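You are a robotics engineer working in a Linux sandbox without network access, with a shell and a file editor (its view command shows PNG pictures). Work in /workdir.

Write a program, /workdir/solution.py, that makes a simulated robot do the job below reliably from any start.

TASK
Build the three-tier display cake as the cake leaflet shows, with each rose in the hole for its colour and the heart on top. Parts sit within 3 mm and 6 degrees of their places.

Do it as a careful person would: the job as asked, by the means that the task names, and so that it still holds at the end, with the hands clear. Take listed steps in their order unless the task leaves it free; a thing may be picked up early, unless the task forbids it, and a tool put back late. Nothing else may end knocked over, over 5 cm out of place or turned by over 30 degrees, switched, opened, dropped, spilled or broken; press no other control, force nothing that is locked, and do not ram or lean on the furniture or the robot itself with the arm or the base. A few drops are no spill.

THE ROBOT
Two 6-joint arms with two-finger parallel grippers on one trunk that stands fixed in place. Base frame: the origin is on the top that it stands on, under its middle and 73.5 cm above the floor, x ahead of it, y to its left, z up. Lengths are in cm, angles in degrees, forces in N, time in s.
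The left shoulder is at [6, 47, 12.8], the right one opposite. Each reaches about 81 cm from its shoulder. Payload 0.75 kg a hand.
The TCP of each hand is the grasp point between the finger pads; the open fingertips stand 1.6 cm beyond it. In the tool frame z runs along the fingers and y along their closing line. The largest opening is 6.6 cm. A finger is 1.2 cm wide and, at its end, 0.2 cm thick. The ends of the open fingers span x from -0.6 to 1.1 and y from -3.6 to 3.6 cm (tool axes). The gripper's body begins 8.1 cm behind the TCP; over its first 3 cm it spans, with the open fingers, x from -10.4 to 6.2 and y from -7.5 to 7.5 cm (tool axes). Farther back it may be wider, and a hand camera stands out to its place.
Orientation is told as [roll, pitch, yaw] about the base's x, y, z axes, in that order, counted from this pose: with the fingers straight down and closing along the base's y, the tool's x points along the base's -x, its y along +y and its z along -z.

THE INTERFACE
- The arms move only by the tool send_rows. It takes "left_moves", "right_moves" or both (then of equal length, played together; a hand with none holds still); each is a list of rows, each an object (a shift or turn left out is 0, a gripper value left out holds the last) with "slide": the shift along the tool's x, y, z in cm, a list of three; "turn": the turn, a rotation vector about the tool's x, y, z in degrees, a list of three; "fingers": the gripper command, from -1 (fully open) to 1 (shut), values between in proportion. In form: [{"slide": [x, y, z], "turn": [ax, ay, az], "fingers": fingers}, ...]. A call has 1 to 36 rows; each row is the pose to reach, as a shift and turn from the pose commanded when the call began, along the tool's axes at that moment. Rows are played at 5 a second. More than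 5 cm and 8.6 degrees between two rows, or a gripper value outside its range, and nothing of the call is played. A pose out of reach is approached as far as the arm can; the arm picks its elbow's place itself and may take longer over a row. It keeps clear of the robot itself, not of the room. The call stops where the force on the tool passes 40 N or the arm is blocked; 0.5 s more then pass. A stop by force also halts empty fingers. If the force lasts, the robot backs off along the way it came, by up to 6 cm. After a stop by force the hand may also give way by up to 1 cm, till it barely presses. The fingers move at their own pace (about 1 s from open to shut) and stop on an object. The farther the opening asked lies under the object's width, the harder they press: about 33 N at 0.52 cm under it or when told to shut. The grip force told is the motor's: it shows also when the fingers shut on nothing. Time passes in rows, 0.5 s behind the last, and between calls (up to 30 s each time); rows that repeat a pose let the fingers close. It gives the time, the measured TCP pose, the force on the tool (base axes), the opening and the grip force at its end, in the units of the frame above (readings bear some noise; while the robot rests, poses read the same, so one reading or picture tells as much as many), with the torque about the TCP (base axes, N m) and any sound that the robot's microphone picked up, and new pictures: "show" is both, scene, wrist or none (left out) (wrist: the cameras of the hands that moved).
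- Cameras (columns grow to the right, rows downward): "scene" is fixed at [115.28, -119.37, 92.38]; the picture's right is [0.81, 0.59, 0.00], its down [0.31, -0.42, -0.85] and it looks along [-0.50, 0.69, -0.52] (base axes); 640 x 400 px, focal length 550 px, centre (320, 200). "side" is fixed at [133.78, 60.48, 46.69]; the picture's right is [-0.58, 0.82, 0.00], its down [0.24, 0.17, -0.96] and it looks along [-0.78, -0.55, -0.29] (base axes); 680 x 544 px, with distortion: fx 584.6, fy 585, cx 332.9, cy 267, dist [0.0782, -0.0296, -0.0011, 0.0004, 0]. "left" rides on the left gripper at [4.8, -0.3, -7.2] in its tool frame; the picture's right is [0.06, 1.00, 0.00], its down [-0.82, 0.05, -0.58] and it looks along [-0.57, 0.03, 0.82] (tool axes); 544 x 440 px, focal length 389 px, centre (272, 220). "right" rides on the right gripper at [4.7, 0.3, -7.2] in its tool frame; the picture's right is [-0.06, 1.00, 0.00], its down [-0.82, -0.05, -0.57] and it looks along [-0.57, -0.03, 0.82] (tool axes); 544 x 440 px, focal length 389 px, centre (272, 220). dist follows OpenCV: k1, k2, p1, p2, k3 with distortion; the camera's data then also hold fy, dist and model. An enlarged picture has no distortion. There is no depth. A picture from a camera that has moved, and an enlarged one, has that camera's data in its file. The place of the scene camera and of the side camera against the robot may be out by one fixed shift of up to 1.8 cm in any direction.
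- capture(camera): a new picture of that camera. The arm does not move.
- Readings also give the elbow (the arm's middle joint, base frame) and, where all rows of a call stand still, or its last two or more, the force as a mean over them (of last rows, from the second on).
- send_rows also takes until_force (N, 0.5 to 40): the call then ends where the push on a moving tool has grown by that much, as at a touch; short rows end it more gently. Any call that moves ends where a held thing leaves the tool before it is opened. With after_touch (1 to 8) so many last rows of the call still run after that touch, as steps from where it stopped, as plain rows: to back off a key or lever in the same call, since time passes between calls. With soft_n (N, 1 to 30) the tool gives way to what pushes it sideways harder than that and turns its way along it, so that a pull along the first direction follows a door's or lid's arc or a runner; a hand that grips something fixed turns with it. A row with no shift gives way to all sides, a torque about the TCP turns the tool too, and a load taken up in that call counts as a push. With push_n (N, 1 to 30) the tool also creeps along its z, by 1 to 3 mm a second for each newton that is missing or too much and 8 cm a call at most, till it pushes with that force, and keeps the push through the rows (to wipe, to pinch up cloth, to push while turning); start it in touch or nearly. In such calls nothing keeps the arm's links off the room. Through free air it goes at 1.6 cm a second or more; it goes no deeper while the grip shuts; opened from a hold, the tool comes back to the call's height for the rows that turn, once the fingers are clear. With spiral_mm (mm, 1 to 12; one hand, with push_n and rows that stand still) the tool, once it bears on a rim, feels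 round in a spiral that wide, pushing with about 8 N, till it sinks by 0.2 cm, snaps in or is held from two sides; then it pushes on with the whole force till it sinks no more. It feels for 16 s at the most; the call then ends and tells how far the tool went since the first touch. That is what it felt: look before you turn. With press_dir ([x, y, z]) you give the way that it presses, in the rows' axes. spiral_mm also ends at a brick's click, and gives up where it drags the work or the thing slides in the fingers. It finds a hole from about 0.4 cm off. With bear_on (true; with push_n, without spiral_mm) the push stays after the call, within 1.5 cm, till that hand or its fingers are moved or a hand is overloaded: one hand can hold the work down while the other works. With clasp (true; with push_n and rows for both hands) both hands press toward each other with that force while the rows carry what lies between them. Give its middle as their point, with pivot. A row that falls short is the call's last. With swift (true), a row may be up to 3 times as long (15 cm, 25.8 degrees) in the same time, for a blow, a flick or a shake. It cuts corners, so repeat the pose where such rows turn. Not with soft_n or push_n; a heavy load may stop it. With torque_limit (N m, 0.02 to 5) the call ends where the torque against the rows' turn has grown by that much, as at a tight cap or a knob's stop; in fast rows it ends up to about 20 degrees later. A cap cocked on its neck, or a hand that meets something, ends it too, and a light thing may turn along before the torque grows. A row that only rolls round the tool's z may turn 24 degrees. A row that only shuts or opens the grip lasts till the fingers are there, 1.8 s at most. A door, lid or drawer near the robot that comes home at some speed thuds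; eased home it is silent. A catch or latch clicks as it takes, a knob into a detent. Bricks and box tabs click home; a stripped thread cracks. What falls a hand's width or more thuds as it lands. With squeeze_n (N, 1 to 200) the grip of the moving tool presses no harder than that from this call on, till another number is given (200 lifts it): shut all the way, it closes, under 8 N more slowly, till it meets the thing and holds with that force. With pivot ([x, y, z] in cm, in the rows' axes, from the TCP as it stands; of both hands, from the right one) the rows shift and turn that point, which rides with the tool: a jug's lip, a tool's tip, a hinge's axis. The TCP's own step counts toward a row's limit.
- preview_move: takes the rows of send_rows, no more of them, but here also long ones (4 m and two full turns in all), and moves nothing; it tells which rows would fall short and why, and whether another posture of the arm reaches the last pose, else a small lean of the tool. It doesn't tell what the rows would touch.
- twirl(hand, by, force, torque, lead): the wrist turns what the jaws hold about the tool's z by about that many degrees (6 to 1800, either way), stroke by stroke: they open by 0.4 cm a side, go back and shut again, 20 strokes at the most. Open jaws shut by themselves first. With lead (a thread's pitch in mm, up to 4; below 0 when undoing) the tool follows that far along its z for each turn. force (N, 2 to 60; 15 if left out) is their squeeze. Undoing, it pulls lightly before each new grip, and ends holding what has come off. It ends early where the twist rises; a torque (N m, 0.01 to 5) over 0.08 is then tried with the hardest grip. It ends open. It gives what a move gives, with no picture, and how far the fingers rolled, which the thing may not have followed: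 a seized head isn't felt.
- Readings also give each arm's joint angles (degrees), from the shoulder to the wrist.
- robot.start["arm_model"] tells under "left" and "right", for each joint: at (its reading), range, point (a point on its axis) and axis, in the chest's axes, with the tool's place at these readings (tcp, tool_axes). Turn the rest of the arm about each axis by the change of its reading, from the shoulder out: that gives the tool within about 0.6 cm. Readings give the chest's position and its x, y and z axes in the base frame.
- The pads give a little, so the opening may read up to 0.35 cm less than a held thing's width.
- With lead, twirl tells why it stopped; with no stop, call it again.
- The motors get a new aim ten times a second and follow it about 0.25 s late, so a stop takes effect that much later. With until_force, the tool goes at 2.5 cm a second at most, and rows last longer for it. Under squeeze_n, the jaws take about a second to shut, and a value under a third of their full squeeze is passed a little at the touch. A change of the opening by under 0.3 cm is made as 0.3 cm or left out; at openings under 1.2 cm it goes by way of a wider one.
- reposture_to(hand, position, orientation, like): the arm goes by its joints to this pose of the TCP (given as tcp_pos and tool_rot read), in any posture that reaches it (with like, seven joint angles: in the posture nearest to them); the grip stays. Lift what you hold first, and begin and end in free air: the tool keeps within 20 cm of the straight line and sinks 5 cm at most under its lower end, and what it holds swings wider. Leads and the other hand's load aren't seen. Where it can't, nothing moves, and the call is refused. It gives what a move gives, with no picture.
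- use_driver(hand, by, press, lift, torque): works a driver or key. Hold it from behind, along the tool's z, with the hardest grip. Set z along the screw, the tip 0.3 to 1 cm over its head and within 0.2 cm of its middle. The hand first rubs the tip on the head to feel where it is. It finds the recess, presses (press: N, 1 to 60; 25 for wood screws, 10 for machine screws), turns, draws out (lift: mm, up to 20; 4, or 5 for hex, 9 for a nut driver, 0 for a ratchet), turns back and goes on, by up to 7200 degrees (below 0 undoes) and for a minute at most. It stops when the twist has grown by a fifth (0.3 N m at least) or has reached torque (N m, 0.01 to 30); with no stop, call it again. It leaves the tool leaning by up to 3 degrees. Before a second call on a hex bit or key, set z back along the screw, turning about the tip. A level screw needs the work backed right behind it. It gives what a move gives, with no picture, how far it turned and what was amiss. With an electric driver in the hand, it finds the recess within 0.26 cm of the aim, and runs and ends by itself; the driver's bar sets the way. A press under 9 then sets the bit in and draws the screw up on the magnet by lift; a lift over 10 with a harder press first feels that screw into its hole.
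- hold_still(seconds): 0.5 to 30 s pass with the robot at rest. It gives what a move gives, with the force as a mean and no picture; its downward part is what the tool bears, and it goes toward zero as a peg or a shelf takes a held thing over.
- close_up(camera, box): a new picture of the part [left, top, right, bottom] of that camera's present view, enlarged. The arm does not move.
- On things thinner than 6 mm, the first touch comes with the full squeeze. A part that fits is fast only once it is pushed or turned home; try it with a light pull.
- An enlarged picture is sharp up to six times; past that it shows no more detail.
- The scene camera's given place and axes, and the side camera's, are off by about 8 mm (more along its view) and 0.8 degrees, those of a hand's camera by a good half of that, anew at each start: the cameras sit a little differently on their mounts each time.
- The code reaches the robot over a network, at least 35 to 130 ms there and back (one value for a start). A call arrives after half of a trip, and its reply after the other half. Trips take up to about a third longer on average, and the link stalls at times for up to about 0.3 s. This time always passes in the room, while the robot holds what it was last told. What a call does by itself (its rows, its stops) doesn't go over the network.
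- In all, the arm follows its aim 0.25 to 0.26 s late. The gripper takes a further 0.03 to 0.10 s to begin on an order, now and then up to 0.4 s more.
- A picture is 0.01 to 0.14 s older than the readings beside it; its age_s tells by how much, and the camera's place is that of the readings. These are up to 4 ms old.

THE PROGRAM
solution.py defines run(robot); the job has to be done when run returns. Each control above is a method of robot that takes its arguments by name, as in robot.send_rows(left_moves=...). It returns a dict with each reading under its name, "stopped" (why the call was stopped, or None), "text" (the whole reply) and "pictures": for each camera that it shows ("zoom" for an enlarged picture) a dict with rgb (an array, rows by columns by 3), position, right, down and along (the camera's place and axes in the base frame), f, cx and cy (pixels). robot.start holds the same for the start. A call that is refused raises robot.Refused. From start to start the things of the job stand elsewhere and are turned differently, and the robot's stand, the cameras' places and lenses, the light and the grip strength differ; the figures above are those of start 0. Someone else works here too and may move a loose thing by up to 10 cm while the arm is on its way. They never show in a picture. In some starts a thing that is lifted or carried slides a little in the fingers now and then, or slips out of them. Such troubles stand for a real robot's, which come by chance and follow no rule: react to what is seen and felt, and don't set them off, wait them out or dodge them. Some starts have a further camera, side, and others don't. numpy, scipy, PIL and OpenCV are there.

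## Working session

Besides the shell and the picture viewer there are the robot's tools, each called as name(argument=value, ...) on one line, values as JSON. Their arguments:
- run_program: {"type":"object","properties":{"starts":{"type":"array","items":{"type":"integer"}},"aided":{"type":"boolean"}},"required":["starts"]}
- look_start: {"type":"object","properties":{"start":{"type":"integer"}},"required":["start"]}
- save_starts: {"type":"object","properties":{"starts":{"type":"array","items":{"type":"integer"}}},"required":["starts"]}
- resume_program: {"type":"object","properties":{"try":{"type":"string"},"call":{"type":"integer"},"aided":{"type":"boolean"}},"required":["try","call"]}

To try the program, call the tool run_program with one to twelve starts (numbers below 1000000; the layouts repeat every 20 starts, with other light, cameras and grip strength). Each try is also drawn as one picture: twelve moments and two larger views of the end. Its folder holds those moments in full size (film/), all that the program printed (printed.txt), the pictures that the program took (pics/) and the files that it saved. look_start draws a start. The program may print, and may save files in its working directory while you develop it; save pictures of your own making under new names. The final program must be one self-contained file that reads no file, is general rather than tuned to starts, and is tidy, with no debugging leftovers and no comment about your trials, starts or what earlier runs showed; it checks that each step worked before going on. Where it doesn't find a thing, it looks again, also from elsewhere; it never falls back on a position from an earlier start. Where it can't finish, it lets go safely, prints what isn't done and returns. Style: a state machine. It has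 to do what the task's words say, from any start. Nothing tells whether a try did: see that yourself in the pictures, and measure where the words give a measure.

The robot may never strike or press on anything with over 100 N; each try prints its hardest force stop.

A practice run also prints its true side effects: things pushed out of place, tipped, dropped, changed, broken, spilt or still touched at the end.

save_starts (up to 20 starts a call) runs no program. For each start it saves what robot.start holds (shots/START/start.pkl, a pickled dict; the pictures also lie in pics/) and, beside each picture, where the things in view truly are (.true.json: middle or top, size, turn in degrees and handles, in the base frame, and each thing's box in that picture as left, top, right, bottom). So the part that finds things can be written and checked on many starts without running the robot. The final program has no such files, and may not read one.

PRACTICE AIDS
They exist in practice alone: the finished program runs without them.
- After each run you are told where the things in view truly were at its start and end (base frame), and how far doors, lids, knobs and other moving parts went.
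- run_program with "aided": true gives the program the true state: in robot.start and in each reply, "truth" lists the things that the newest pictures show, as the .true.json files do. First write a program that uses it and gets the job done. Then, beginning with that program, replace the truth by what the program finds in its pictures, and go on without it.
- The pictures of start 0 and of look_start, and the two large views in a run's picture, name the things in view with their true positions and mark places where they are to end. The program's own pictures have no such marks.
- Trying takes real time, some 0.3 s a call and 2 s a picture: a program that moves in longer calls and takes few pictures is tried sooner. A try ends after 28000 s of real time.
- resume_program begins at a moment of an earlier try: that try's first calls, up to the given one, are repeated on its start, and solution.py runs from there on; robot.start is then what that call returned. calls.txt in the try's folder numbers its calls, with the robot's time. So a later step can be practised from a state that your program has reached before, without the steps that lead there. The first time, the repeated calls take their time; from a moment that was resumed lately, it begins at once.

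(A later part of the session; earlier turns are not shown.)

View /workdir/v/test_0.png

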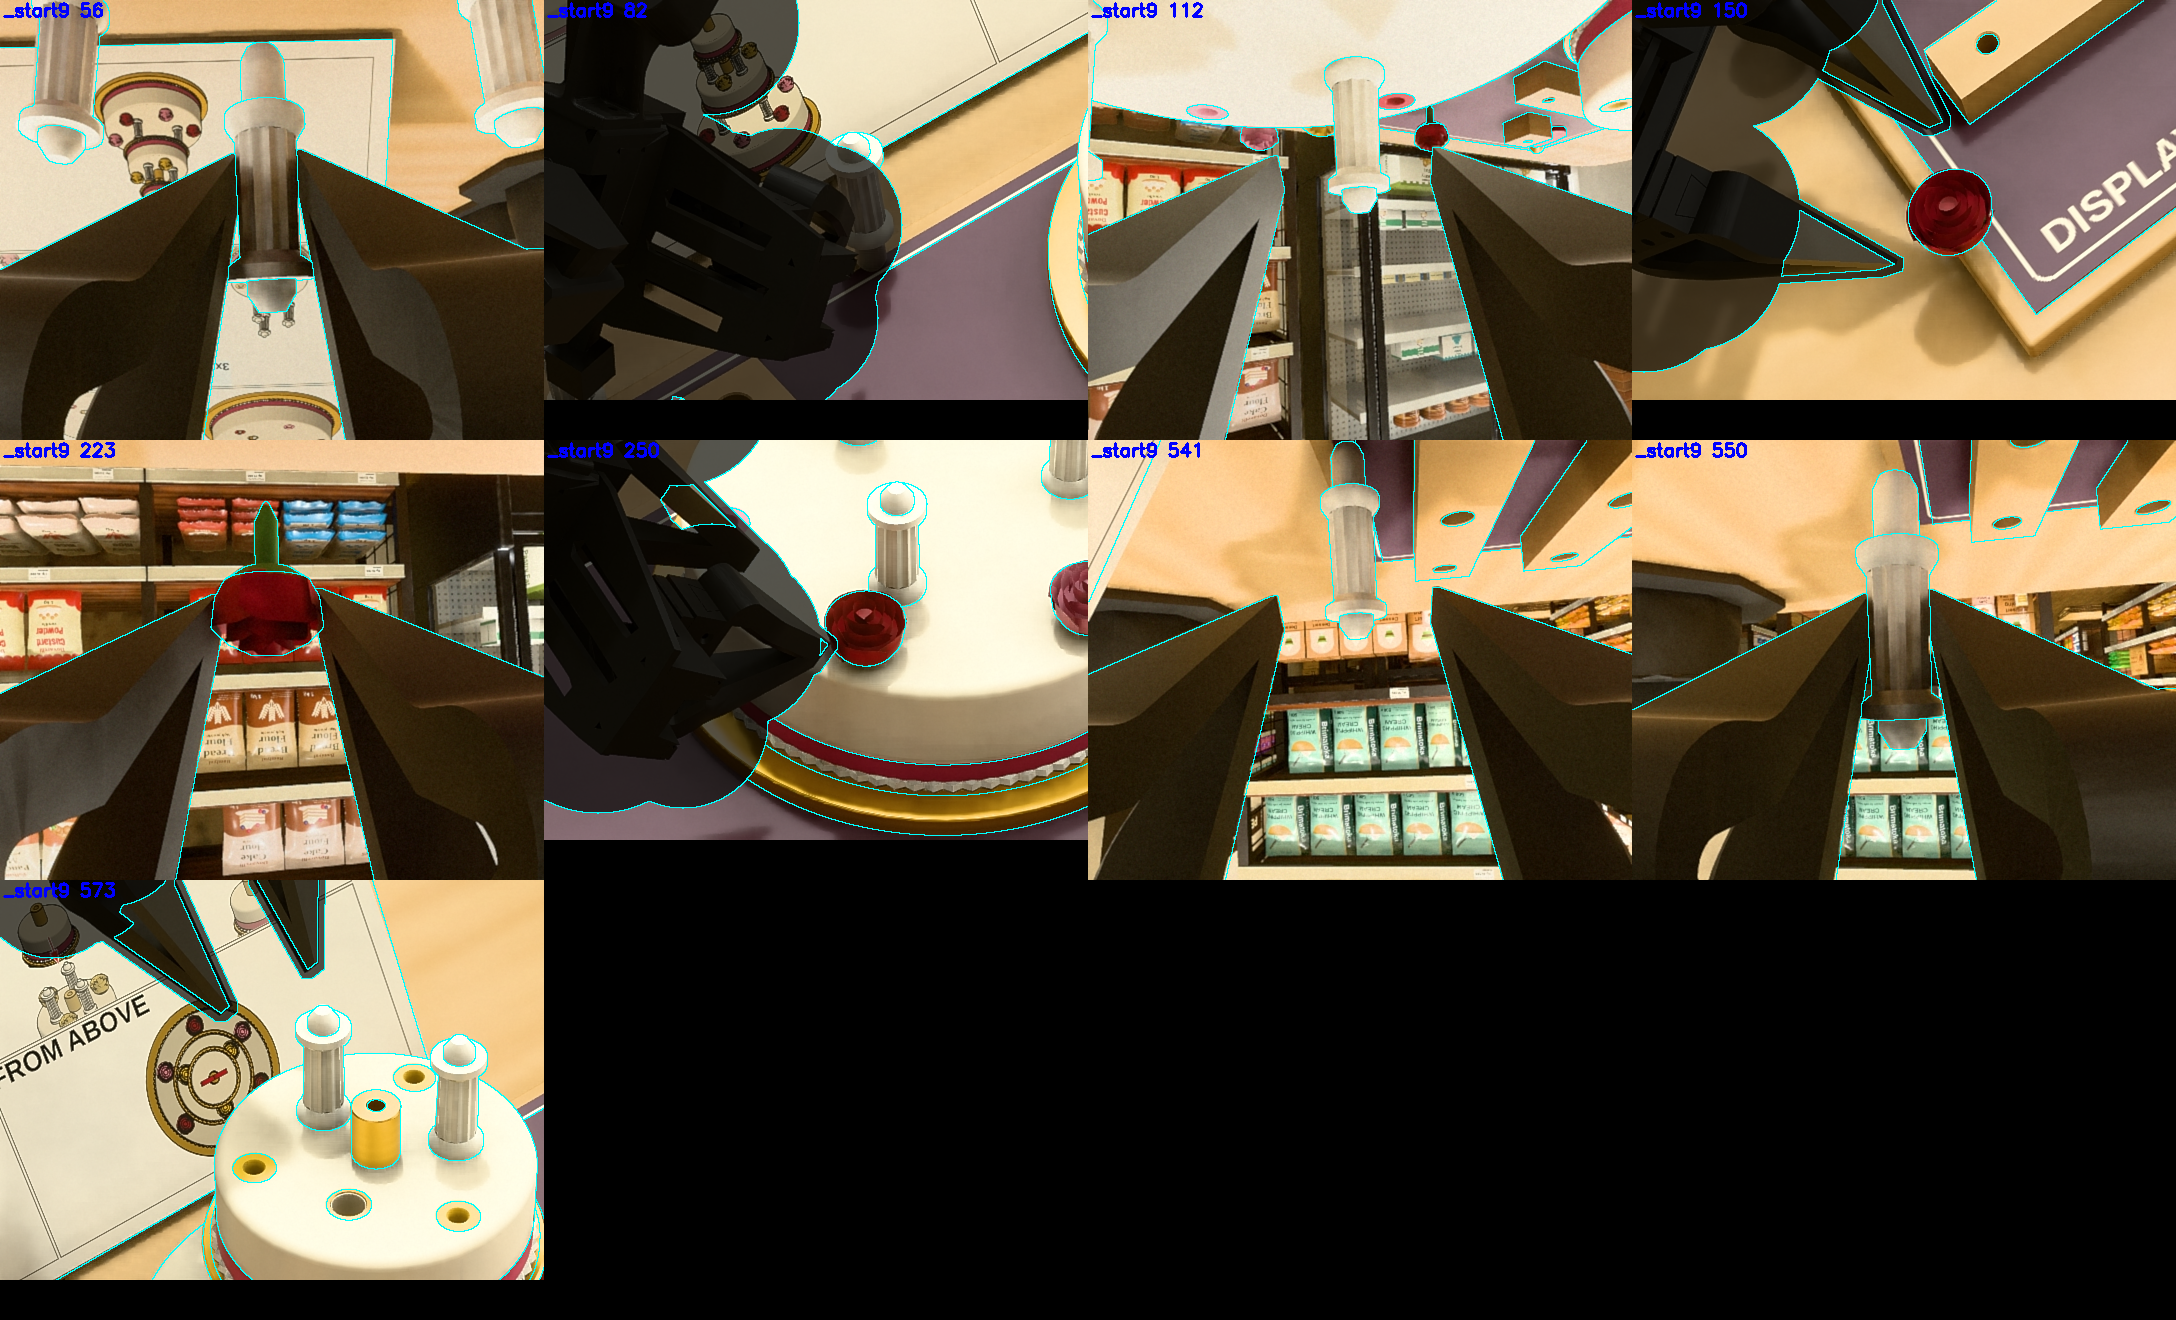

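```bash
cd /workdir && rm data/test.* && cat lab/l2.py && cat lab/train.py && ls runs && du -sh data/* net/*; df -h . | tail -1
```

```text
"""labels the pictures of state-machine runs: l2.py name run ...   (aided runs: the truth corrects beliefs)"""
from see import *
from label import render,ball_mask,Writer,blend
KIND={'bottom tier':'bottom','middle tier':'middle','pillar':'pillar','red rose':'red','pink rose':'pink','yellow rose':'yellow'}
MID=dict(bottom=2.9,middle=3.7,pillar=3.25,red=1.85,pink=1.85,yellow=1.85)
seek=S.Outline.seek
def use_raw(on): S.Outline.seek=raw_edges if on else seek
def centre(b): return S.apply(b.at,[0,0,MID[b.kind]])
def placed(b,c,axis): R=S.turn_onto(b.axis,axis)@b.at[:3,:3]; return S.pose(c-R[:,2]*MID[b.kind],R)
def with_tilt(axis,tilt,closing=None):
    """axes with the true tilt, nearest first"""
    A=S.heading(np.arange(0,360,2.))*np.sin(np.radians(tilt))+np.cos(np.radians(tilt))*S.UP
    return A[np.argmin(S.angle_between(A,axis))]
def raw_ag(V,b,B): return S.agreement([o.seek(3) for o in S.outlines_of(V,[b],B)])
def process(run,Wt,ims,keep=1.):
    F=files(run); K=pickle.load(open(run+'/looks.pkl','rb')); L={d['n']:d for d in pickle.load(open(run+'/log.pkl','rb'))}; rng=np.random.default_rng(0); use_raw(1)
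    d=[(x[1][:3,3]-L[k['n']]['truth'][0]['centre'])[:2] for k in K for x in k['bodies'] if x[0]=='bottom' and L[k['n']].get('truth') and L[k['n']]['truth'][0]['name']=='bottom tier']
    G=np.r_[np.median(d,0),0]; groups=[]
    for k in K:
        if groups and k['n']==groups[-1][-1]['n']+1 and groups[-1][-1]['cam']!='zoom': groups[-1].append(k)
        else: groups.append([k])
    known={}; n=0; stats=[]; lastpose={}
    for g in groups:
        k=g[-1]
        if not any(x[0]=='pillar' for x in k['bodies']) or (k['tag'] in('align','insert') and rng.random()>.55*keep) or rng.random()>keep: continue
        V=[view_of(x,F[x['n']])[0] for x in g]; B=view_of(k,F[k['n']])[1]; T={}
        for x in g:
            for t in L[x['n']].get('truth',[]): T[t['name'],tuple(t['centre'])]=t
        T=list(T.values()) if len(T)<=16 else L[k['n']]['truth']; masks=[]; unsure=[]
        for b in B: b.doubt=S.spread(.04,.8 if b.kind in S.SMALL_PARTS else .2); b.t=None
        for kind in MID:
            ts=[t for t in T if KIND[t['name']]==kind]; bs=[b for b in B if b.kind==kind]
            if not ts: continue
            C=np.array([t['centre'] for t in ts])+G; pair={}
            if bs:
                D=S.cdist(C,[centre(b) for b in bs]); pair={i:j for i,j in zip(*S.linear_sum_assignment(np.minimum(D,3))) if D[i,j]<2.5}
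            for i,t in enumerate(ts):
                key=kind,tuple(t['centre']),t['tilt'],t['yaw']
                if i in pair: b=bs[pair[i]]
                else: b=S.Body(kind,S.pose(C[i])); b.state=''; b.doubt=S.spread(.04,.8); B.append(b)
                b.t=t; b.key=key; off=S.length(centre(b)-C[i]); dt=abs(S.angle_between(b.axis,S.UP)-t['tilt'])
                if kind in('bottom','middle'):
                    if off>.15 or dt>1.2 or abs(S.wrap(S.bearing(b.at[:3,0])-t['yaw']+90,120))>1.5:
                        b.at=S.pose(rot=S.spin(2,t['yaw']-90)) if t['tilt']<1 or i not in pair else S.pose(rot=S.spin(2,S.wrap(t['yaw']-90-S.bearing(b.at[:3,0]),120))@b.at[:3,:3])
                        b.at=placed(b,C[i],with_tilt(b.axis,t['tilt'])); b.doubt=S.spread(.06,[.5+.3*t['tilt']]*2+[.5]); unsure+=[b]*(t['tilt']>3 and i not in pair)
                elif key in known: b.at=known[key]
                elif t['tilt'] in(0,180) or (i in pair and off<.6 and dt<(4 if t['tilt']<8 else 10) and b.state!='held'):
                    b.at=placed(b,C[i] if off>.09 else centre(b),with_tilt(b.axis,t['tilt']))
                elif any(v.may_show(b) and v.f/S.length(v.eye-C[i])>8 for v in V) or i not in pair:
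                    A=S.heading(np.arange(0,360,3.))*np.sin(np.radians(t['tilt']))+np.cos(np.radians(t['tilt']))*S.UP
                    if b.state=='held' and i in pair:
                        y=V[0].at[:3,0]; m=np.abs(A@y); A=[with_tilt(b.axis,t['tilt'])]+list(A[(m<=np.roll(m,1))&(m<np.roll(m,-1))])
                        if t['tilt']<2: A=A[:1]
                    else: A=[with_tilt(b.axis,t['tilt'])]+list(A[::int(np.clip(900/max(min(t['tilt'],180-t['tilt']),1),10,60))])
                    res=[]
                    for a in A:
                        b.at=placed(b,C[i],a); b.doubt=S.spread(.05,1.5 if b.state=='held' else 6); at=b.at
                        S.adjust(V,[b],[b],(7,4),B); res.append((raw_ag(V,b,B)-.02*abs(S.angle_between(b.axis,S.UP)-t['tilt'])-.5*S.length(centre(b)-C[i]),len(res),b.at))
                    b.at=max(res)[2]; b.doubt=S.spread(.03,.8)
                    if i not in pair or b.state!='held' and dt>=4: unsure.append(b)
            if kind!='yellow' or len(ts)==3: B=[b for b in B if b.kind!=kind or b.t or len(ts)<S.KIT[kind]]
        near=[b for b in B if b.kind not in('board',) and any(v.may_show(b) for v in V)]
        for b in near:
            if b.kind=='leaflet': b.doubt=S.flat_spread(.3,.5)
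            elif not b.t: b.doubt=S.spread(.1,2.5 if b.kind in S.SMALL_PARTS else 1)
        for v in V: v.doubt=S.spread(.05,.15) if v.f<420 else S.spread(.03,.02)
        O=S.adjust(V,B,V+near,(5,3))
        bad=[]
        for b in near:
            o=[o for o in O if o.body is b]; a=S.agreement(o); cnt=sum(len(x.own) for x in o)
            lim=dict(pillar=.42,heart=.4,top=.3).get(b.kind,.2) if (b in unsure or not b.t) and not(b.state=='seat' and b.kind in S.ROSES) else dict(pillar=.3).get(b.kind,.12) if b.state=='held' else 0
            if b.kind!='leaflet' and (a<lim and (cnt>12 or b in unsure)): bad.append(b)
            elif b.t and b.state!='held' and b in unsure: known[b.key]=b.at
            if b.state=='held': stats.append((b.kind,a,b in bad))
        for v,x in zip(V,g):
            raw=S.agreement([o for o in O if o.view is v])
            if raw<.3 or (x['cam']=='zoom' and k['tag'] in('take','lift','align','insert') and rng.random()<.4): continue
            v.obstacles=[b for b in v.obstacles if b.kind!='arm']; l,far,idx=render(v,B)
            m=ball_mask(v,[[*b.middle,b.shape.radius+.5] for b in bad],np.where(l==S.FINGER,far,far+1.5))
            for c in x['clouds']: m|=ball_mask(v,c+[0,0,0,1.3],far)
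            if x['cam']=='zoom':
                for kind,at in x['fingers']: m|=ball_mask(v,[[*S.apply(at,[0,(1 if '+' in kind else -1)*(.1+.25*z),1.2-z]),.9+.4*z] for z in(0,1,2,3.5,5)],far)&((l==S.FINGER)|(cv2.dilate((l==S.FINGER).astype(np.uint8),np.ones((9,9)))>0))&(cv2.erode((l==S.FINGER).astype(np.uint8),np.ones((7,7)))==0)
            top=[b for b in B if b.kind=='top' and b.state!='seat']
            if top and v.may_show(top[0]):
                feet=[o for o in O if o.body is top[0]]; fm=np.concatenate([o.matched()[(o.inner==S.FOOT)|(o.outer==S.FOOT)] for o in feet]+[[]])
                if len(fm)<8 or fm.mean()<.45: m|=ball_mask(v,[[*S.apply(top[0].at,p+[0,0,.3]),1] for p in 2.9*S.heading(np.arange(0,360,20))],far)&~np.isin(l,(S.ICING,S.TRIM,S.KNOB,S.PLATE,S.FINGER))
            fam=[]
            for kind,count in S.KIT.items():
                if sum(b.kind==kind and b not in bad for b in B)<count and (kind in('yellow','heart','top') or len(T)<16): fam+={'heart':[S.RED,S.HEART,S.PIN],'top':[S.ICING,S.TRIM,S.KNOB,S.PLATE]}.get(kind) or S.SHAPES[kind].labels
            if fam:
                p=cv2.resize(v.chances[...,sorted(set(fam))].sum(2),l.shape[::-1])>.5; p&=~(cv2.dilate(np.isin(l,fam).astype(np.uint8),np.ones((7,7)))>0)&np.isin(l,(S.OTHER,S.MAT,S.RACK,S.LEAFLET))
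                ys,xs=np.nonzero(p); d=v.rays(np.column_stack([xs,ys])); q=v.eye+d*((v.eye[2]-2)/np.maximum(-d[:,2],1e-3))[:,None]; p[ys,xs]=(q[:,0]>15)&(q[:,0]<78)&(np.abs(q[:,1])<58)
                p=cv2.morphologyEx(p.astype(np.uint8),cv2.MORPH_OPEN,np.ones((4,4))); m|=cv2.dilate(p,cv2.getStructuringElement(cv2.MORPH_ELLIPSE,(41,41)))>0
            l[m]=255; Wt.add(v.rgb,l); n+=1
            if rng.random()<SHOW: im=blend(v.rgb,l); e=cv2.morphologyEx(l,cv2.MORPH_GRADIENT,np.ones((2,2)))>0; im=np.where((l==255)[...,None],v.rgb//3,v.rgb); im[e]=(0,255,255); cv2.putText(im,'%s %d'%(run[-7:],x['n']),(3,16),0,.6,(0,0,255),2); ims.append(im[:,:544])
    print(run,n,'pictures; held:',{k:(len(a),round(float(np.median([x[1] for x in a])),2),sum(x[2] for x in a)) for k in S.KIT for a in[[s for s in stats if s[0]==k]] if a},flush=True)
SHOW=.08
if __name__=='__main__':
    import time; Wt=Writer(sys.argv[1]); ims=[]; t=time.time(); o=dict(a.split('=') for a in sys.argv[2:] if '=' in a); SHOW=float(o.get('show',.04))
    for r in sys.argv[2:]:
        if '=' not in r: process(rundir(r),Wt,ims,float(o.get('keep',1)))
    Wt.close(); print(time.time()-t)
    for i in range(0,len(ims),12): wr('%s_%d.png'%(sys.argv[1],i//12),grid(ims[i:i+12],4))
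"""usage: train.py out steps lr init|- set[:weight] ..."""
import os; os.environ['OPENBLAS_NUM_THREADS']='1'
import sys,glob,pickle,time,numpy as np,cv2
from numpy.lib.stride_tricks import as_strided
cv2.setNumThreads(1)
NL=24; C=[20,32,48,48,48]; f4=np.float32
def layout():
    L={'in':(3,12,C[0])}
    for i in range(1,5): L[f'down{i}']=(3,C[i-1],C[i]); L[f'mix{i}']=(3,C[i],C[i])
    for i in range(3,-1,-1): L[f'up{i}']=(1,C[i+1],C[i]); L[f'join{i}']=(3,C[i],C[i])
    L['out']=(1,C[0],NL); return L
LAY=layout()
def init(rng):
    W={}
    for n,(k,a,b) in LAY.items():
        w=rng.normal(0,np.sqrt(2/(k*k*a))*(.4 if n[:3] in('mix','joi','out') else .7 if n[:2]=='up' else 1),(k*k*a+1,b)).astype(f4); w[-1]=0; W[n]=w
    return W
def cols(x,s):
    n,h,w,c=x.shape; p=np.zeros((n,h+2,w+2,c),f4); p[:,1:-1,1:-1]=x; st=p.strides
    return as_strided(p,(n,h//s,w//s,3,3*c),(st[0],st[1]*s,st[2]*s,st[1],st[3])).reshape(-1,9*c)
class Net:
    def __init__(s,W): s.W=W
    def conv(s,n,x,st=1):
        w=s.W[n]; X=cols(x,st) if LAY[n][0]==3 else x.reshape(-1,x.shape[-1]); s.c[n]=(X,x.shape)
        y=X@w[:-1]; y+=w[-1]; return y.reshape(x.shape[0],x.shape[1]//st,x.shape[2]//st,-1)
    def back(s,n,d,st=1,need=True):
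        X,sh=s.c[n]; w=s.W[n]; D=d.reshape(-1,d.shape[-1]); g=s.G[n]; g[:-1]+=X.T@D; g[-1]+=np.ones(len(D),f4)@D
        if not need: return
        if LAY[n][0]==1: return (D@w[:-1].T).reshape(sh)
        c=sh[-1]
        if st==1: return (cols(d,1)@w[:-1].reshape(3,3,c,-1)[::-1,::-1].transpose(0,1,3,2).reshape(-1,c)).reshape(sh)
        dc=(D@w[:-1].T).reshape(*d.shape[:3],3,3,c); p=np.zeros((sh[0],sh[1]+2,sh[2]+2,c),f4)
        for i in range(3):
            for j in range(3): p[:,i:i+sh[1]:2,j:j+sh[2]:2]+=dc[:,:,:,i,j]
        return p[:,1:-1,1:-1]
    def fwd(s,im):
        s.c={}; n,h,w,_=im.shape; x=im.reshape(n,h//2,2,w//2,2,3).transpose(0,1,3,2,4,5).reshape(n,h//2,w//2,12); a=s.a={}
        x=a['e0']=np.maximum(s.conv('in',x),0)
        for i in range(1,5):
            x=a[f'd{i}']=np.maximum(s.conv(f'down{i}',x,2),0); x=a[f'e{i}']=np.maximum(x+s.conv(f'mix{i}',x),0)
        for i in range(3,-1,-1):
            u=s.conv(f'up{i}',x); u=np.stack([cv2.resize(v,None,fx=2,fy=2) for v in u])
            x=a[f'u{i}']=np.maximum(u+a[f'e{i}'],0); x=a[f'j{i}']=np.maximum(x+s.conv(f'join{i}',x),0)
        return s.conv('out',x)
    def bwd(s,d):
        a=s.a; d=s.back('out',d); skip={}; k=np.array([.25,.75,.75,.25],f4)
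        for i in range(4):
            d=d*(a[f'j{i}']>0); d+=s.back(f'join{i}',d); d*=a[f'u{i}']>0; skip[i]=d
            p=np.pad(d,((0,0),(1,1),(1,1),(0,0)),'edge'); p=.25*(p[:,0:-2:2]+p[:,3::2])+.75*(p[:,1:-1:2]+p[:,2::2]); p=.25*(p[:,:,0:-2:2]+p[:,:,3::2])+.75*(p[:,:,1:-1:2]+p[:,:,2::2])
            d=s.back(f'up{i}',p)
        for i in range(4,0,-1):
            d=d*(a[f'e{i}']>0); d+=s.back(f'mix{i}',d); d*=a[f'd{i}']>0; d=s.back(f'down{i}',d,2)+skip[i-1]
        s.back('in',d*(a['e0']>0),need=False)
def prep(rgb): return (rgb.astype(f4)-128)/64
# OTHER MAT RACK BORE ICING TRIM PLATE FOOT KNOB SOCKET RRING PRING YRING PILLAR SPIGOT CAP RED PINK YELLOW STEM HEART PIN FINGER LEAFLET
PICK=np.array([7,1.5,2,1,2,1,1.5,1.2,2,1.5,1,1,1,5,2.5,2,2.5,2.5,2.5,3,2,1.5,1,1.5])
CW=np.array([1,1,1,2,1,1,1.3,2,2,2.5,2.5,2.5,2.5,2,2.5,2.5,2,2,2,3,2,2.5,1,1],f4)
class Data:
    def __init__(s,sets):
        s.items=[]; s.by=[[] for _ in range(NL)]; s.w=[[] for _ in range(NL)]
        for t in sets:
            name,_,wt=t.partition(':')
            for f in sorted(glob.glob(f'/workdir/data/{name}.idx')):
                mm=np.memmap(f[:-4]+'.bin',np.uint8,'r')
                for off,h,w,spots in pickle.load(open(f,'rb')):
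                    for c,(p,count) in spots.items(): s.by[c].append(len(s.items)); s.w[c].append(float(wt or 1)*min(count,3000)**.5)
                    s.items.append((mm[off:off+h*w*4].reshape(h,w,4),spots))
        s.w=[np.cumsum(w) for w in s.w]; p=PICK*[len(b)>0 for b in s.by]; s.p=p/p.sum(); print(len(s.items),'pictures',flush=True)
    def crop(s,rng,N=160):
        c=rng.choice(NL,p=s.p); im,spots=s.items[s.by[c][np.searchsorted(s.w[c],rng.random()*s.w[c][-1])]]
        p=spots[c][0]; x,y=p[rng.integers(len(p))]+rng.normal(0,22,2); z=np.exp(rng.normal(.03,.22))
        M=cv2.getRotationMatrix2D((float(x),float(y)),rng.uniform(0,360) if rng.random()<.5 else rng.normal(0,12),z); M[:,2]+=(N-1)/2-np.array([x,y])
        if rng.random()<.5: M[0]*=-1; M[0,2]+=N-1
        im=np.asarray(im); a=cv2.warpAffine(im,M,(N,N),flags=cv2.INTER_LINEAR,borderMode=cv2.BORDER_REPLICATE)[...,:3].astype(f4)/255
        l=cv2.warpAffine(im,M,(N,N),flags=cv2.INTER_NEAREST,borderMode=cv2.BORDER_CONSTANT,borderValue=(0,0,0,255))[...,3]
        g=a.mean(2,keepdims=True); a=g+(a-g)*f4(np.exp(rng.normal(0,.13)))
        a=a*(np.exp(rng.normal(0,.17)+rng.normal(0,.03,3)+rng.normal(0,.045)*np.array([1,0,-1]))).astype(f4)
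        if rng.random()<.3: a=a*np.exp(cv2.resize(rng.normal(0,.2,(4,4)).astype(f4),(N,N),interpolation=cv2.INTER_CUBIC))[...,None]
        a=cv2.pow(np.clip(a,0,1),float(np.exp(rng.normal(0,.12)))); u=rng.random()
        if u<.3: a=cv2.GaussianBlur(a,(0,0),rng.uniform(.4,1.4))
        elif u<.55: a=a+(a-cv2.GaussianBlur(a,(0,0),1.))*f4(rng.uniform(.3,1.3))
        if rng.random()<.5: o=rng.integers(len(NOISE)-a.size); a=a+NOISE[o:o+a.size].reshape(a.shape)*f4(rng.uniform(0,.025))
        return prep(np.clip(a,0,1)*255),l
NOISE=np.random.default_rng(0).normal(0,1,1000000).astype(f4)
def ortho(G):
    t=G.shape[0]>G.shape[1]; X=(G.T if t else G)/(np.linalg.norm(G)+1e-12)
    for _ in range(5): A=X@X.T; X=3.4445*X+(-4.775*A+2.0315*A@A)@X
    return X.T if t else X
if __name__=='__main__':
    out,steps,lr,ini=sys.argv[1],int(sys.argv[2]),float(sys.argv[3]),sys.argv[4]; rng=np.random.default_rng(int(time.time()))
    D=Data(sys.argv[5:]); W=init(rng) if ini=='-' else pickle.load(open(f'/workdir/net/{ini}.pkl','rb')); net=Net(W); B=12; N=160; H=N//2
    m={k:0*w for k,w in W.items()}; v={k:0*w for k,w in W.items()}; t0=time.time(); acc=[]; base=np.arange(2*H*H)*NL
    for it in range(1,steps+1):
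        net.G={k:np.zeros_like(w) for k,w in W.items()}; loss=0
        for _ in range(B//2):
            cr=[D.crop(rng) for _ in range(2)]; z=net.fwd(np.stack([c[0] for c in cr])); l=np.stack([c[1] for c in cr]).reshape(2,H,2,H,2).transpose(2,4,0,1,3).reshape(4,-1)
            ok=(l<NL).all(0); l=np.minimum(l,NL-1); z=z.reshape(-1,NL); np.clip(z,-40,40,out=z); np.exp(z,out=z); tot=z@np.ones(NL,f4)
            mixed=cv2.dilate((l!=l[0]).any(0).reshape(-1,H).astype(np.uint8),np.ones((5,5))).ravel()
            cw=cv2.blur(cv2.dilate(CW[l].max(0).reshape(-1,H),np.ones((7,7))),(3,3)).ravel(); w=ok*cw*(1+f4(.5)*mixed)/f4(B*H*H)
            flat=z.ravel(); loss-=sum((w*np.log(flat[base+k]/tot+1e-9)).sum() for k in l)/4
            z*=(w/tot)[:,None]
            for k in l: flat[base+k]-=w/4
            net.bwd(z.reshape(2,H,H,NL))
        rate=lr*min(1,it/40)*min(1,max(.01,(1-it/steps)/.7)); norm=np.sqrt(sum((g*g).sum() for g in net.G.values())); acc.append((loss,norm)); clip=min(1,2*np.median([a[1] for a in acc[-50:]])/norm)
        for k,w in W.items():
            g=net.G[k]*f4(clip); m[k]=.92*m[k]+.08*g; v[k]=.99*v[k]+.01*g*g; step=m[k]/(np.sqrt(v[k]/(1-.99**it))+1e-9)*(.5 if k in('in','out') else .3)
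            if k!='out': step[:-1]=ortho(.92*m[k][:-1]+.08*g[:-1])+.03*w[:-1]
            w-=f4(rate)*step.astype(f4)
        if it%250==0 or it in(20,steps):
            print(it,'loss %.4f'%np.mean([a[0] for a in acc[-250:]]),'t',round(time.time()-t0),flush=True); pickle.dump(W,open(f'/workdir/net/{out}.tmp','wb')); os.replace(f'/workdir/net/{out}.tmp',f'/workdir/net/{out}.pkl')
002_start1
003_start0
004_start1
005_start2
005_start6
005_start7
006_start6
007_start6
008_start6
008_start7
009_start0
009_start1
010_start10
010_start22
010_start26
010_start27
010_start3
010_start4
010_start5
010_start8
010_start9
011_start11
011_start12
011_start13
011_start14
011_start15
011_start16
011_start17
011_start18
011_start19
012_start0
012_start1
013_start8
013_start9
014_start8
014_start9
015_start1
015_start8
015_start9
016_start1
016_start3
016_start5
016_start9
461M	data/c1a.bin
1.1M	data/c1a.idx
503M	data/c1b.bin
1.2M	data/c1b.idx
124M	data/v0.bin
376K	data/v0.idx
4.0K	net/v0.log
772K	net/v0.pkl
4.0K	net/v1.log
772K	net/v1.pkl
/dev/vda        252G  4.2G   77G   6% /
```

```bash
cd /workdir && cat src/00_head.py src/10_shapes.py
```

```text
"""Builds the three-tier display cake as its leaflet shows.

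Lengths are in cm and angles in degrees, unless a name says otherwise.  A pose is a 4 x 4 matrix.
"""
import base64
import collections
import dataclasses
import functools
import itertools
import zlib

import cv2
import numpy as np
from numpy.lib.stride_tricks import sliding_window_view
from scipy.optimize import linear_sum_assignment
from scipy.spatial import ConvexHull
from scipy.spatial.distance import cdist
from scipy.spatial.transform import Rotation

cv2.setNumThreads(1)
UP = np.array([0.0, 0.0, 1.0])
RANDOM = np.random.default_rng(0)


# ---------------------------------------------------------------------------------------------- poses

def unit(v):
    v = np.asarray(v, float)
    return v / np.maximum(np.linalg.norm(v, axis=-1, keepdims=True), 1e-12)


def length(v):
    return np.linalg.norm(v, axis=-1)


def angle_between(a, b):
    return np.degrees(np.arccos(np.clip(np.sum(unit(a) * unit(b), -1), -1, 1)))


def wrap(angle, period=360.0):
    return (angle + period / 2) % period - period / 2


def bearing(v):
    v = np.asarray(v)
    return np.degrees(np.arctan2(v[..., 1], v[..., 0]))


def heading(angle):
    a = np.radians(angle)
    return np.stack([np.cos(a), np.sin(a), 0 * a], -1)


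def spin(axis, angle):
    """Rotation matrices about the x, y or z axis (0, 1, 2)."""
    a = np.radians(angle)
    i, j = (axis + 1) % 3, (axis + 2) % 3
    m = np.zeros(np.shape(a) + (3, 3))
    m[..., axis, axis] = 1
    m[..., i, i] = m[..., j, j] = np.cos(a)
    m[..., j, i] = np.sin(a)
    m[..., i, j] = -np.sin(a)
    return m


def turn(rotvec):
    return Rotation.from_rotvec(rotvec, degrees=True).as_matrix()


def turn_of(rot):
    return Rotation.from_matrix(rot).as_rotvec(degrees=True)


def turn_onto(a, b):
    """The shortest rotation that takes direction a to direction b."""
    axis = np.cross(unit(a), unit(b))
    if length(axis) < 1e-9:
        axis = np.cross(a, [0.6, 0.8, 0.1])
    return turn(unit(axis) * angle_between(a, b))


def pose(position=(0, 0, 0), rot=np.eye(3)):
    position, rot = np.asarray(position, float), np.asarray(rot, float)
    m = np.zeros(np.broadcast_shapes(position.shape[:-1], rot.shape[:-2]) + (4, 4))
    m[..., :3, :3], m[..., :3, 3], m[..., 3, 3] = rot, position, 1
    return m


def inverse(m):
    rot = np.swapaxes(m[..., :3, :3], -1, -2)
    return pose(-np.einsum("...ij,...j->...i", rot, m[..., :3, 3]), rot)


def apply(m, points):
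    """Points (n, 3) or one point, moved by one pose or by each of several."""
    points = np.asarray(points, float)
    if points.ndim == 1:
        return m[..., :3, :3] @ points + m[..., :3, 3]
    return points @ np.swapaxes(m[..., :3, :3], -1, -2) + m[..., None, :3, 3]


def nudged(m, step, about=None):
    """The pose shifted by step[:3] and turned by step[3:] about a point (base axes)."""
    about = m[:3, 3] if about is None else about
    rot = turn(step[3:])
    return pose(about + step[:3] + rot @ (m[:3, 3] - about), rot @ m[:3, :3])


def gap(a, b, about=None):
    """The step that nudged() needs to take pose a to pose b."""
    about = a[:3, 3] if about is None else about
    move = b @ inverse(a)
    return np.r_[apply(move, about) - about, turn_of(move[:3, :3])]


def raised(m, shift):
    m = np.array(m)
    m[..., :3, 3] += shift
    return m


def spread(shift, angle):
    """The covariance of a step, from the deviations of its shift and its turn (one number or three for each)."""
    return np.diag(np.r_[np.broadcast_to(shift, 3), np.broadcast_to(angle, 3)] ** 2.0)


def lever(arm):
    """Changes a step about one point into the same step about the point that lies `arm` away."""
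    m = np.eye(6)
    m[:3, 3:] = np.radians(np.cross(np.eye(3), arm)).T
    return m


def steps_between(a, b):
    """The steps from each of some poses to each of others, about their own origins."""
    return np.hstack([b[:, :3, 3] - a[:, :3, 3], turn_of(b[:, :3, :3] @ np.swapaxes(a[:, :3, :3], 1, 2))])

# ---------------------------------------------------------------------------------------------- shapes

(OTHER, MAT, RACK, BORE, ICING, TRIM, PLATE, FOOT, KNOB, SOCKET, RED_RING, PINK_RING, YELLOW_RING,
 PILLAR, SPIGOT, CAP, RED, PINK, YELLOW, STEM, HEART, PIN, FINGER, LEAFLET) = range(24)
LABEL_COUNT = 24
NOTHING = -1
LABEL_BLUR = np.array([{RED: 0.07, PINK: 0.07, YELLOW: 0.07, STEM: 0.035, TRIM: 0.05, LEAFLET: 0.1}.get(label, 0.02)
                       for label in range(LABEL_COUNT)])  # how far the true edges may lie from the shapes' edges
ROSES = ("red", "pink", "yellow")
SMALL_PARTS = {"pillar": 6, "red": 3, "pink": 3, "yellow": 3, "heart": 1}


class Shape:
    """A rigid thing made of turned profiles and convex blocks whose surfaces carry labels.

    A profile is (x, y, [(z, radius, label of the band up to the next point), ...]); a block is
    (corners, label).  For clearance the thing counts as its blocks and its drums (x, y, z0, z1, radius).
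    """

    def __init__(self, profiles=(), blocks=(), drums=()):
        bands, rims, corners = [], [], []
        for x, y, points in profiles:
            rims += [(x, y, z, r) for z, r, _ in points if r > 0]
            for (z0, r0, label), (z1, r1, _) in zip(points, points[1:]):
                bands.append((x, y, z0, r0, z1 if abs(z1 - z0) > 1e-3 else z0 + 1e-3, r1, label))
        self.bands, self.rims = np.array(bands).reshape(-1, 7), np.array(rims).reshape(-1, 4)
        self.drums = np.array(drums, float).reshape(-1, 5)
        self.blocks, edges = [], []
        for points, label in blocks:
            points = np.array(points, float)
            hull = ConvexHull(points)
            self.blocks.append((np.unique(hull.equations.round(7), axis=0), label))
            corners.append(points)
            for face, neighbours in enumerate(hull.neighbors):
                for k, other in enumerate(neighbours):
                    if other > face and hull.equations[face, :3] @ hull.equations[other, :3] < 0.999:
                        edges.append(points[np.delete(hull.simplices[face], k)])
        self.edges = np.array(edges).reshape(-1, 2, 3)
        circle = heading(np.arange(0, 360, 30))
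        corners += [np.array([x, y, z]) + r * circle for x, y, z, r in self.rims]
        self.corners = np.vstack(corners)
        self.middle = (self.corners.min(0) + self.corners.max(0)) / 2
        self.half = np.ptp(self.corners, axis=0) / 2
        self.radius = length(self.corners - self.middle).max()
        self.labels = sorted({int(b) for b in self.bands[:, 6]} | {label for _, label in self.blocks})

    def cast(self, origin, rays):
        """How far each ray goes till it meets the shape, and the label that it meets."""
        far, label = np.full(len(rays), np.inf), np.full(len(rays), NOTHING)
        if len(self.bands):
            x, y, z0, r0, z1, r1, names = self.bands.T
            slope = (r1 - r0) / (z1 - z0)
            ox, oy, r = origin[0] - x, origin[1] - y, r0 + slope * (origin[2] - z0)
            dx, dy, dz = rays.T[:, :, None]
            a = dx * dx + dy * dy - (slope * dz) ** 2
            b = ox * dx + oy * dy - r * slope * dz
            with np.errstate(invalid="ignore", divide="ignore"):
                root = np.sqrt(b * b - a * (ox * ox + oy * oy - r * r))
                for t in ((-b - root) / a, (-b + root) / a):
                    z = origin[2] + t * dz
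                    t = np.where((t > 0) & ((z - z0) * (z - z1) <= 0), t, np.inf)
                    first, nearest = t.argmin(1), t.min(1)
                    label = np.where(nearest < far, names[first].astype(int), label)
                    far = np.minimum(far, nearest)
        for planes, name in self.blocks:
            rate = rays @ planes[:, :3].T
            t = -(planes[:, :3] @ origin + planes[:, 3]) / np.where(rate == 0, 1e-12, rate)
            enter = np.where(rate < 0, t, -np.inf).max(1)
            hit = (enter > 0) & (enter < np.where(rate >= 0, t, np.inf).min(1)) & (enter < far)
            far, label = np.where(hit, enter, far), np.where(hit, name, label)
        return far, label

    def curves(self, eye, spacing):
        """Points and tangents on all the curves that can be an outline as seen from the eye."""
        points, tangents = [], []
        for x, y, z, r in self.rims:
            count = int(np.clip(2 * np.pi * r / spacing, 10, 72))
            out = heading((np.arange(count) + 0.37) * 360 / count)
            points.append(np.array([x, y, z]) + r * out)
            tangents.append(out[:, [1, 0, 2]] * [-1, 1, 0])
        lines = list(self.edges)
        for x, y, z0, r0, z1, r1, _ in self.bands:
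            to_eye = eye - (x, y, z0)
            cosine = (r0 + (r1 - r0) / (z1 - z0) * to_eye[2]) / max(length(to_eye[:2]), 1e-9)
            if abs(cosine) < 1 and abs(z1 - z0) > 0.01:
                for out in heading(bearing(to_eye) + np.degrees(np.arccos(cosine)) * np.array([1, -1])):
                    lines.append((np.array([x, y, z0]) + r0 * out, np.array([x, y, z1]) + r1 * out))
        for a, b in lines:
            count = int(np.clip(length(b - a) / spacing, 1, 60))
            points.append(a + (b - a) * ((np.arange(count) + 0.5) / count)[:, None])
            tangents.append(np.tile(unit(b - a), (count, 1)))
        return np.vstack(points), np.vstack(tangents)

    def distance(self, points, within):
        """The distance of points from the shape, below 0 inside it.  Beyond `within` it is only a lower bound."""
        result = length(np.maximum(np.abs(points - self.middle) - self.half, 0))
        near = result < within
        points = points[near]
        nearest = np.full(len(points), np.inf)
        for x, y, z0, z1, r in self.drums:
            out = np.hypot(points[:, 0] - x, points[:, 1] - y) - r
            above = np.abs(points[:, 2] - (z0 + z1) / 2) - (z1 - z0) / 2
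            beyond = np.hypot(np.maximum(out, 0), np.maximum(above, 0))
            nearest = np.minimum(nearest, beyond + np.minimum(np.maximum(out, above), 0))
        for planes, _ in self.blocks:
            nearest = np.minimum(nearest, (planes[:, :3] @ points.T + planes[:, 3:]).max(0))
        result[near] = nearest
        return result


def box(xs, ys, zs):
    return list(itertools.product(xs, ys, zs))


def disc(x, y, z, radius, label):
    return x, y, [(z + 0.004, radius, label), (z + 0.004, 0, None)]


def three(radius, first):
    """Three places round a circle."""
    return radius * heading(first + np.array([0, 120, 240]))


class Thing:
    """Something at a pose, which may ride on a bearer.

    `offset` is its pose in the bearer's axes, and `doubt` the covariance of a step (as in nudged) about its middle.
    """

    def __init__(self, at, doubt=None, bearer=None):
        self.bearer, self.doubt = bearer, doubt
        self.at = at

    @property
    def at(self):
        return self.bearer.at @ self.offset if self.bearer else self.offset

    @at.setter
    def at(self, at):
        self.offset = inverse(self.bearer.at) @ at if self.bearer else at

    @property
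    def middle(self):
        return self.at[:3, 3]

    def ride_on(self, bearer):
        at, self.bearer = self.at, bearer
        self.at = at

    def chain(self):
        """The thing itself and all that bears it."""
        return [self] + (self.bearer.chain() if self.bearer else [])


class Body(Thing):
    """A thing with the shape of its kind.  `seat` is its place in the cake, once it is there."""

    def __init__(self, kind, at, doubt=None, bearer=None):
        super().__init__(at, doubt, bearer)
        self.kind, self.shape = kind, SHAPES[kind]
        self.radius, self.labels = self.shape.radius, self.shape.labels
        self.seat, self.failures = None, collections.Counter()

    @property
    def middle(self):
        return apply(self.at, self.shape.middle)

    @property
    def axis(self):
        return self.at[:3, 2]

    def is_held(self):
        return bool(self.bearer and not self.seat)

    def cast(self, origin, rays):
        far, label = np.full(len(rays), np.inf), np.full(len(rays), NOTHING)
        to_middle = self.middle - origin
        near = to_middle @ to_middle - (rays @ to_middle) ** 2 < (1.05 * self.shape.radius) ** 2
        if near.any():
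            at = self.at
            far[near], label[near] = self.shape.cast((origin - at[:3, 3]) @ at[:3, :3], rays[near] @ at[:3, :3])
        return far, label

    def distance(self, points, within=np.inf):
        at = self.at
        return self.shape.distance((points - at[:3, 3]) @ at[:3, :3], within)


class Cloud:
    """Balls (x, y, z, radius) that cover an arm.  Like a body, it can hide things and be in the way."""

    kind, labels = "arm", [FINGER]

    def __init__(self, balls):
        self.centres, self.radii = balls[:, :3], balls[:, 3]
        self.middle = (self.centres.min(0) + self.centres.max(0)) / 2
        self.radius = (length(self.centres - self.middle) + self.radii).max()

    def cast(self, origin, rays):
        far = np.full(len(rays), np.inf)
        for centre, radius in zip(self.centres - origin, self.radii):
            along = rays @ centre
            inside = radius ** 2 - centre @ centre + along ** 2
            hit = (inside > 0) & (along > radius)
            far[hit] = np.minimum(far[hit], along[hit] - np.sqrt(inside[hit]))
        return far, np.where(np.isfinite(far), FINGER, NOTHING)

    def distance(self, points, within=np.inf):
        flat = points.reshape(-1, 3)
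        return (cdist(flat, self.centres) - self.radii).min(1).reshape(points.shape[:-1])


def cast_all(bodies, origin, rays):
    """For each ray the distance, the label and the index of the first body that it meets."""
    far, label, index = np.full(len(rays), np.inf), np.full(len(rays), NOTHING), np.full(len(rays), -1)
    for i, body in enumerate(bodies):
        t, name = body.cast(origin, rays)
        hit = t < far
        far[hit], label[hit], index[hit] = t[hit], name[hit], i
    return far, label, index
```

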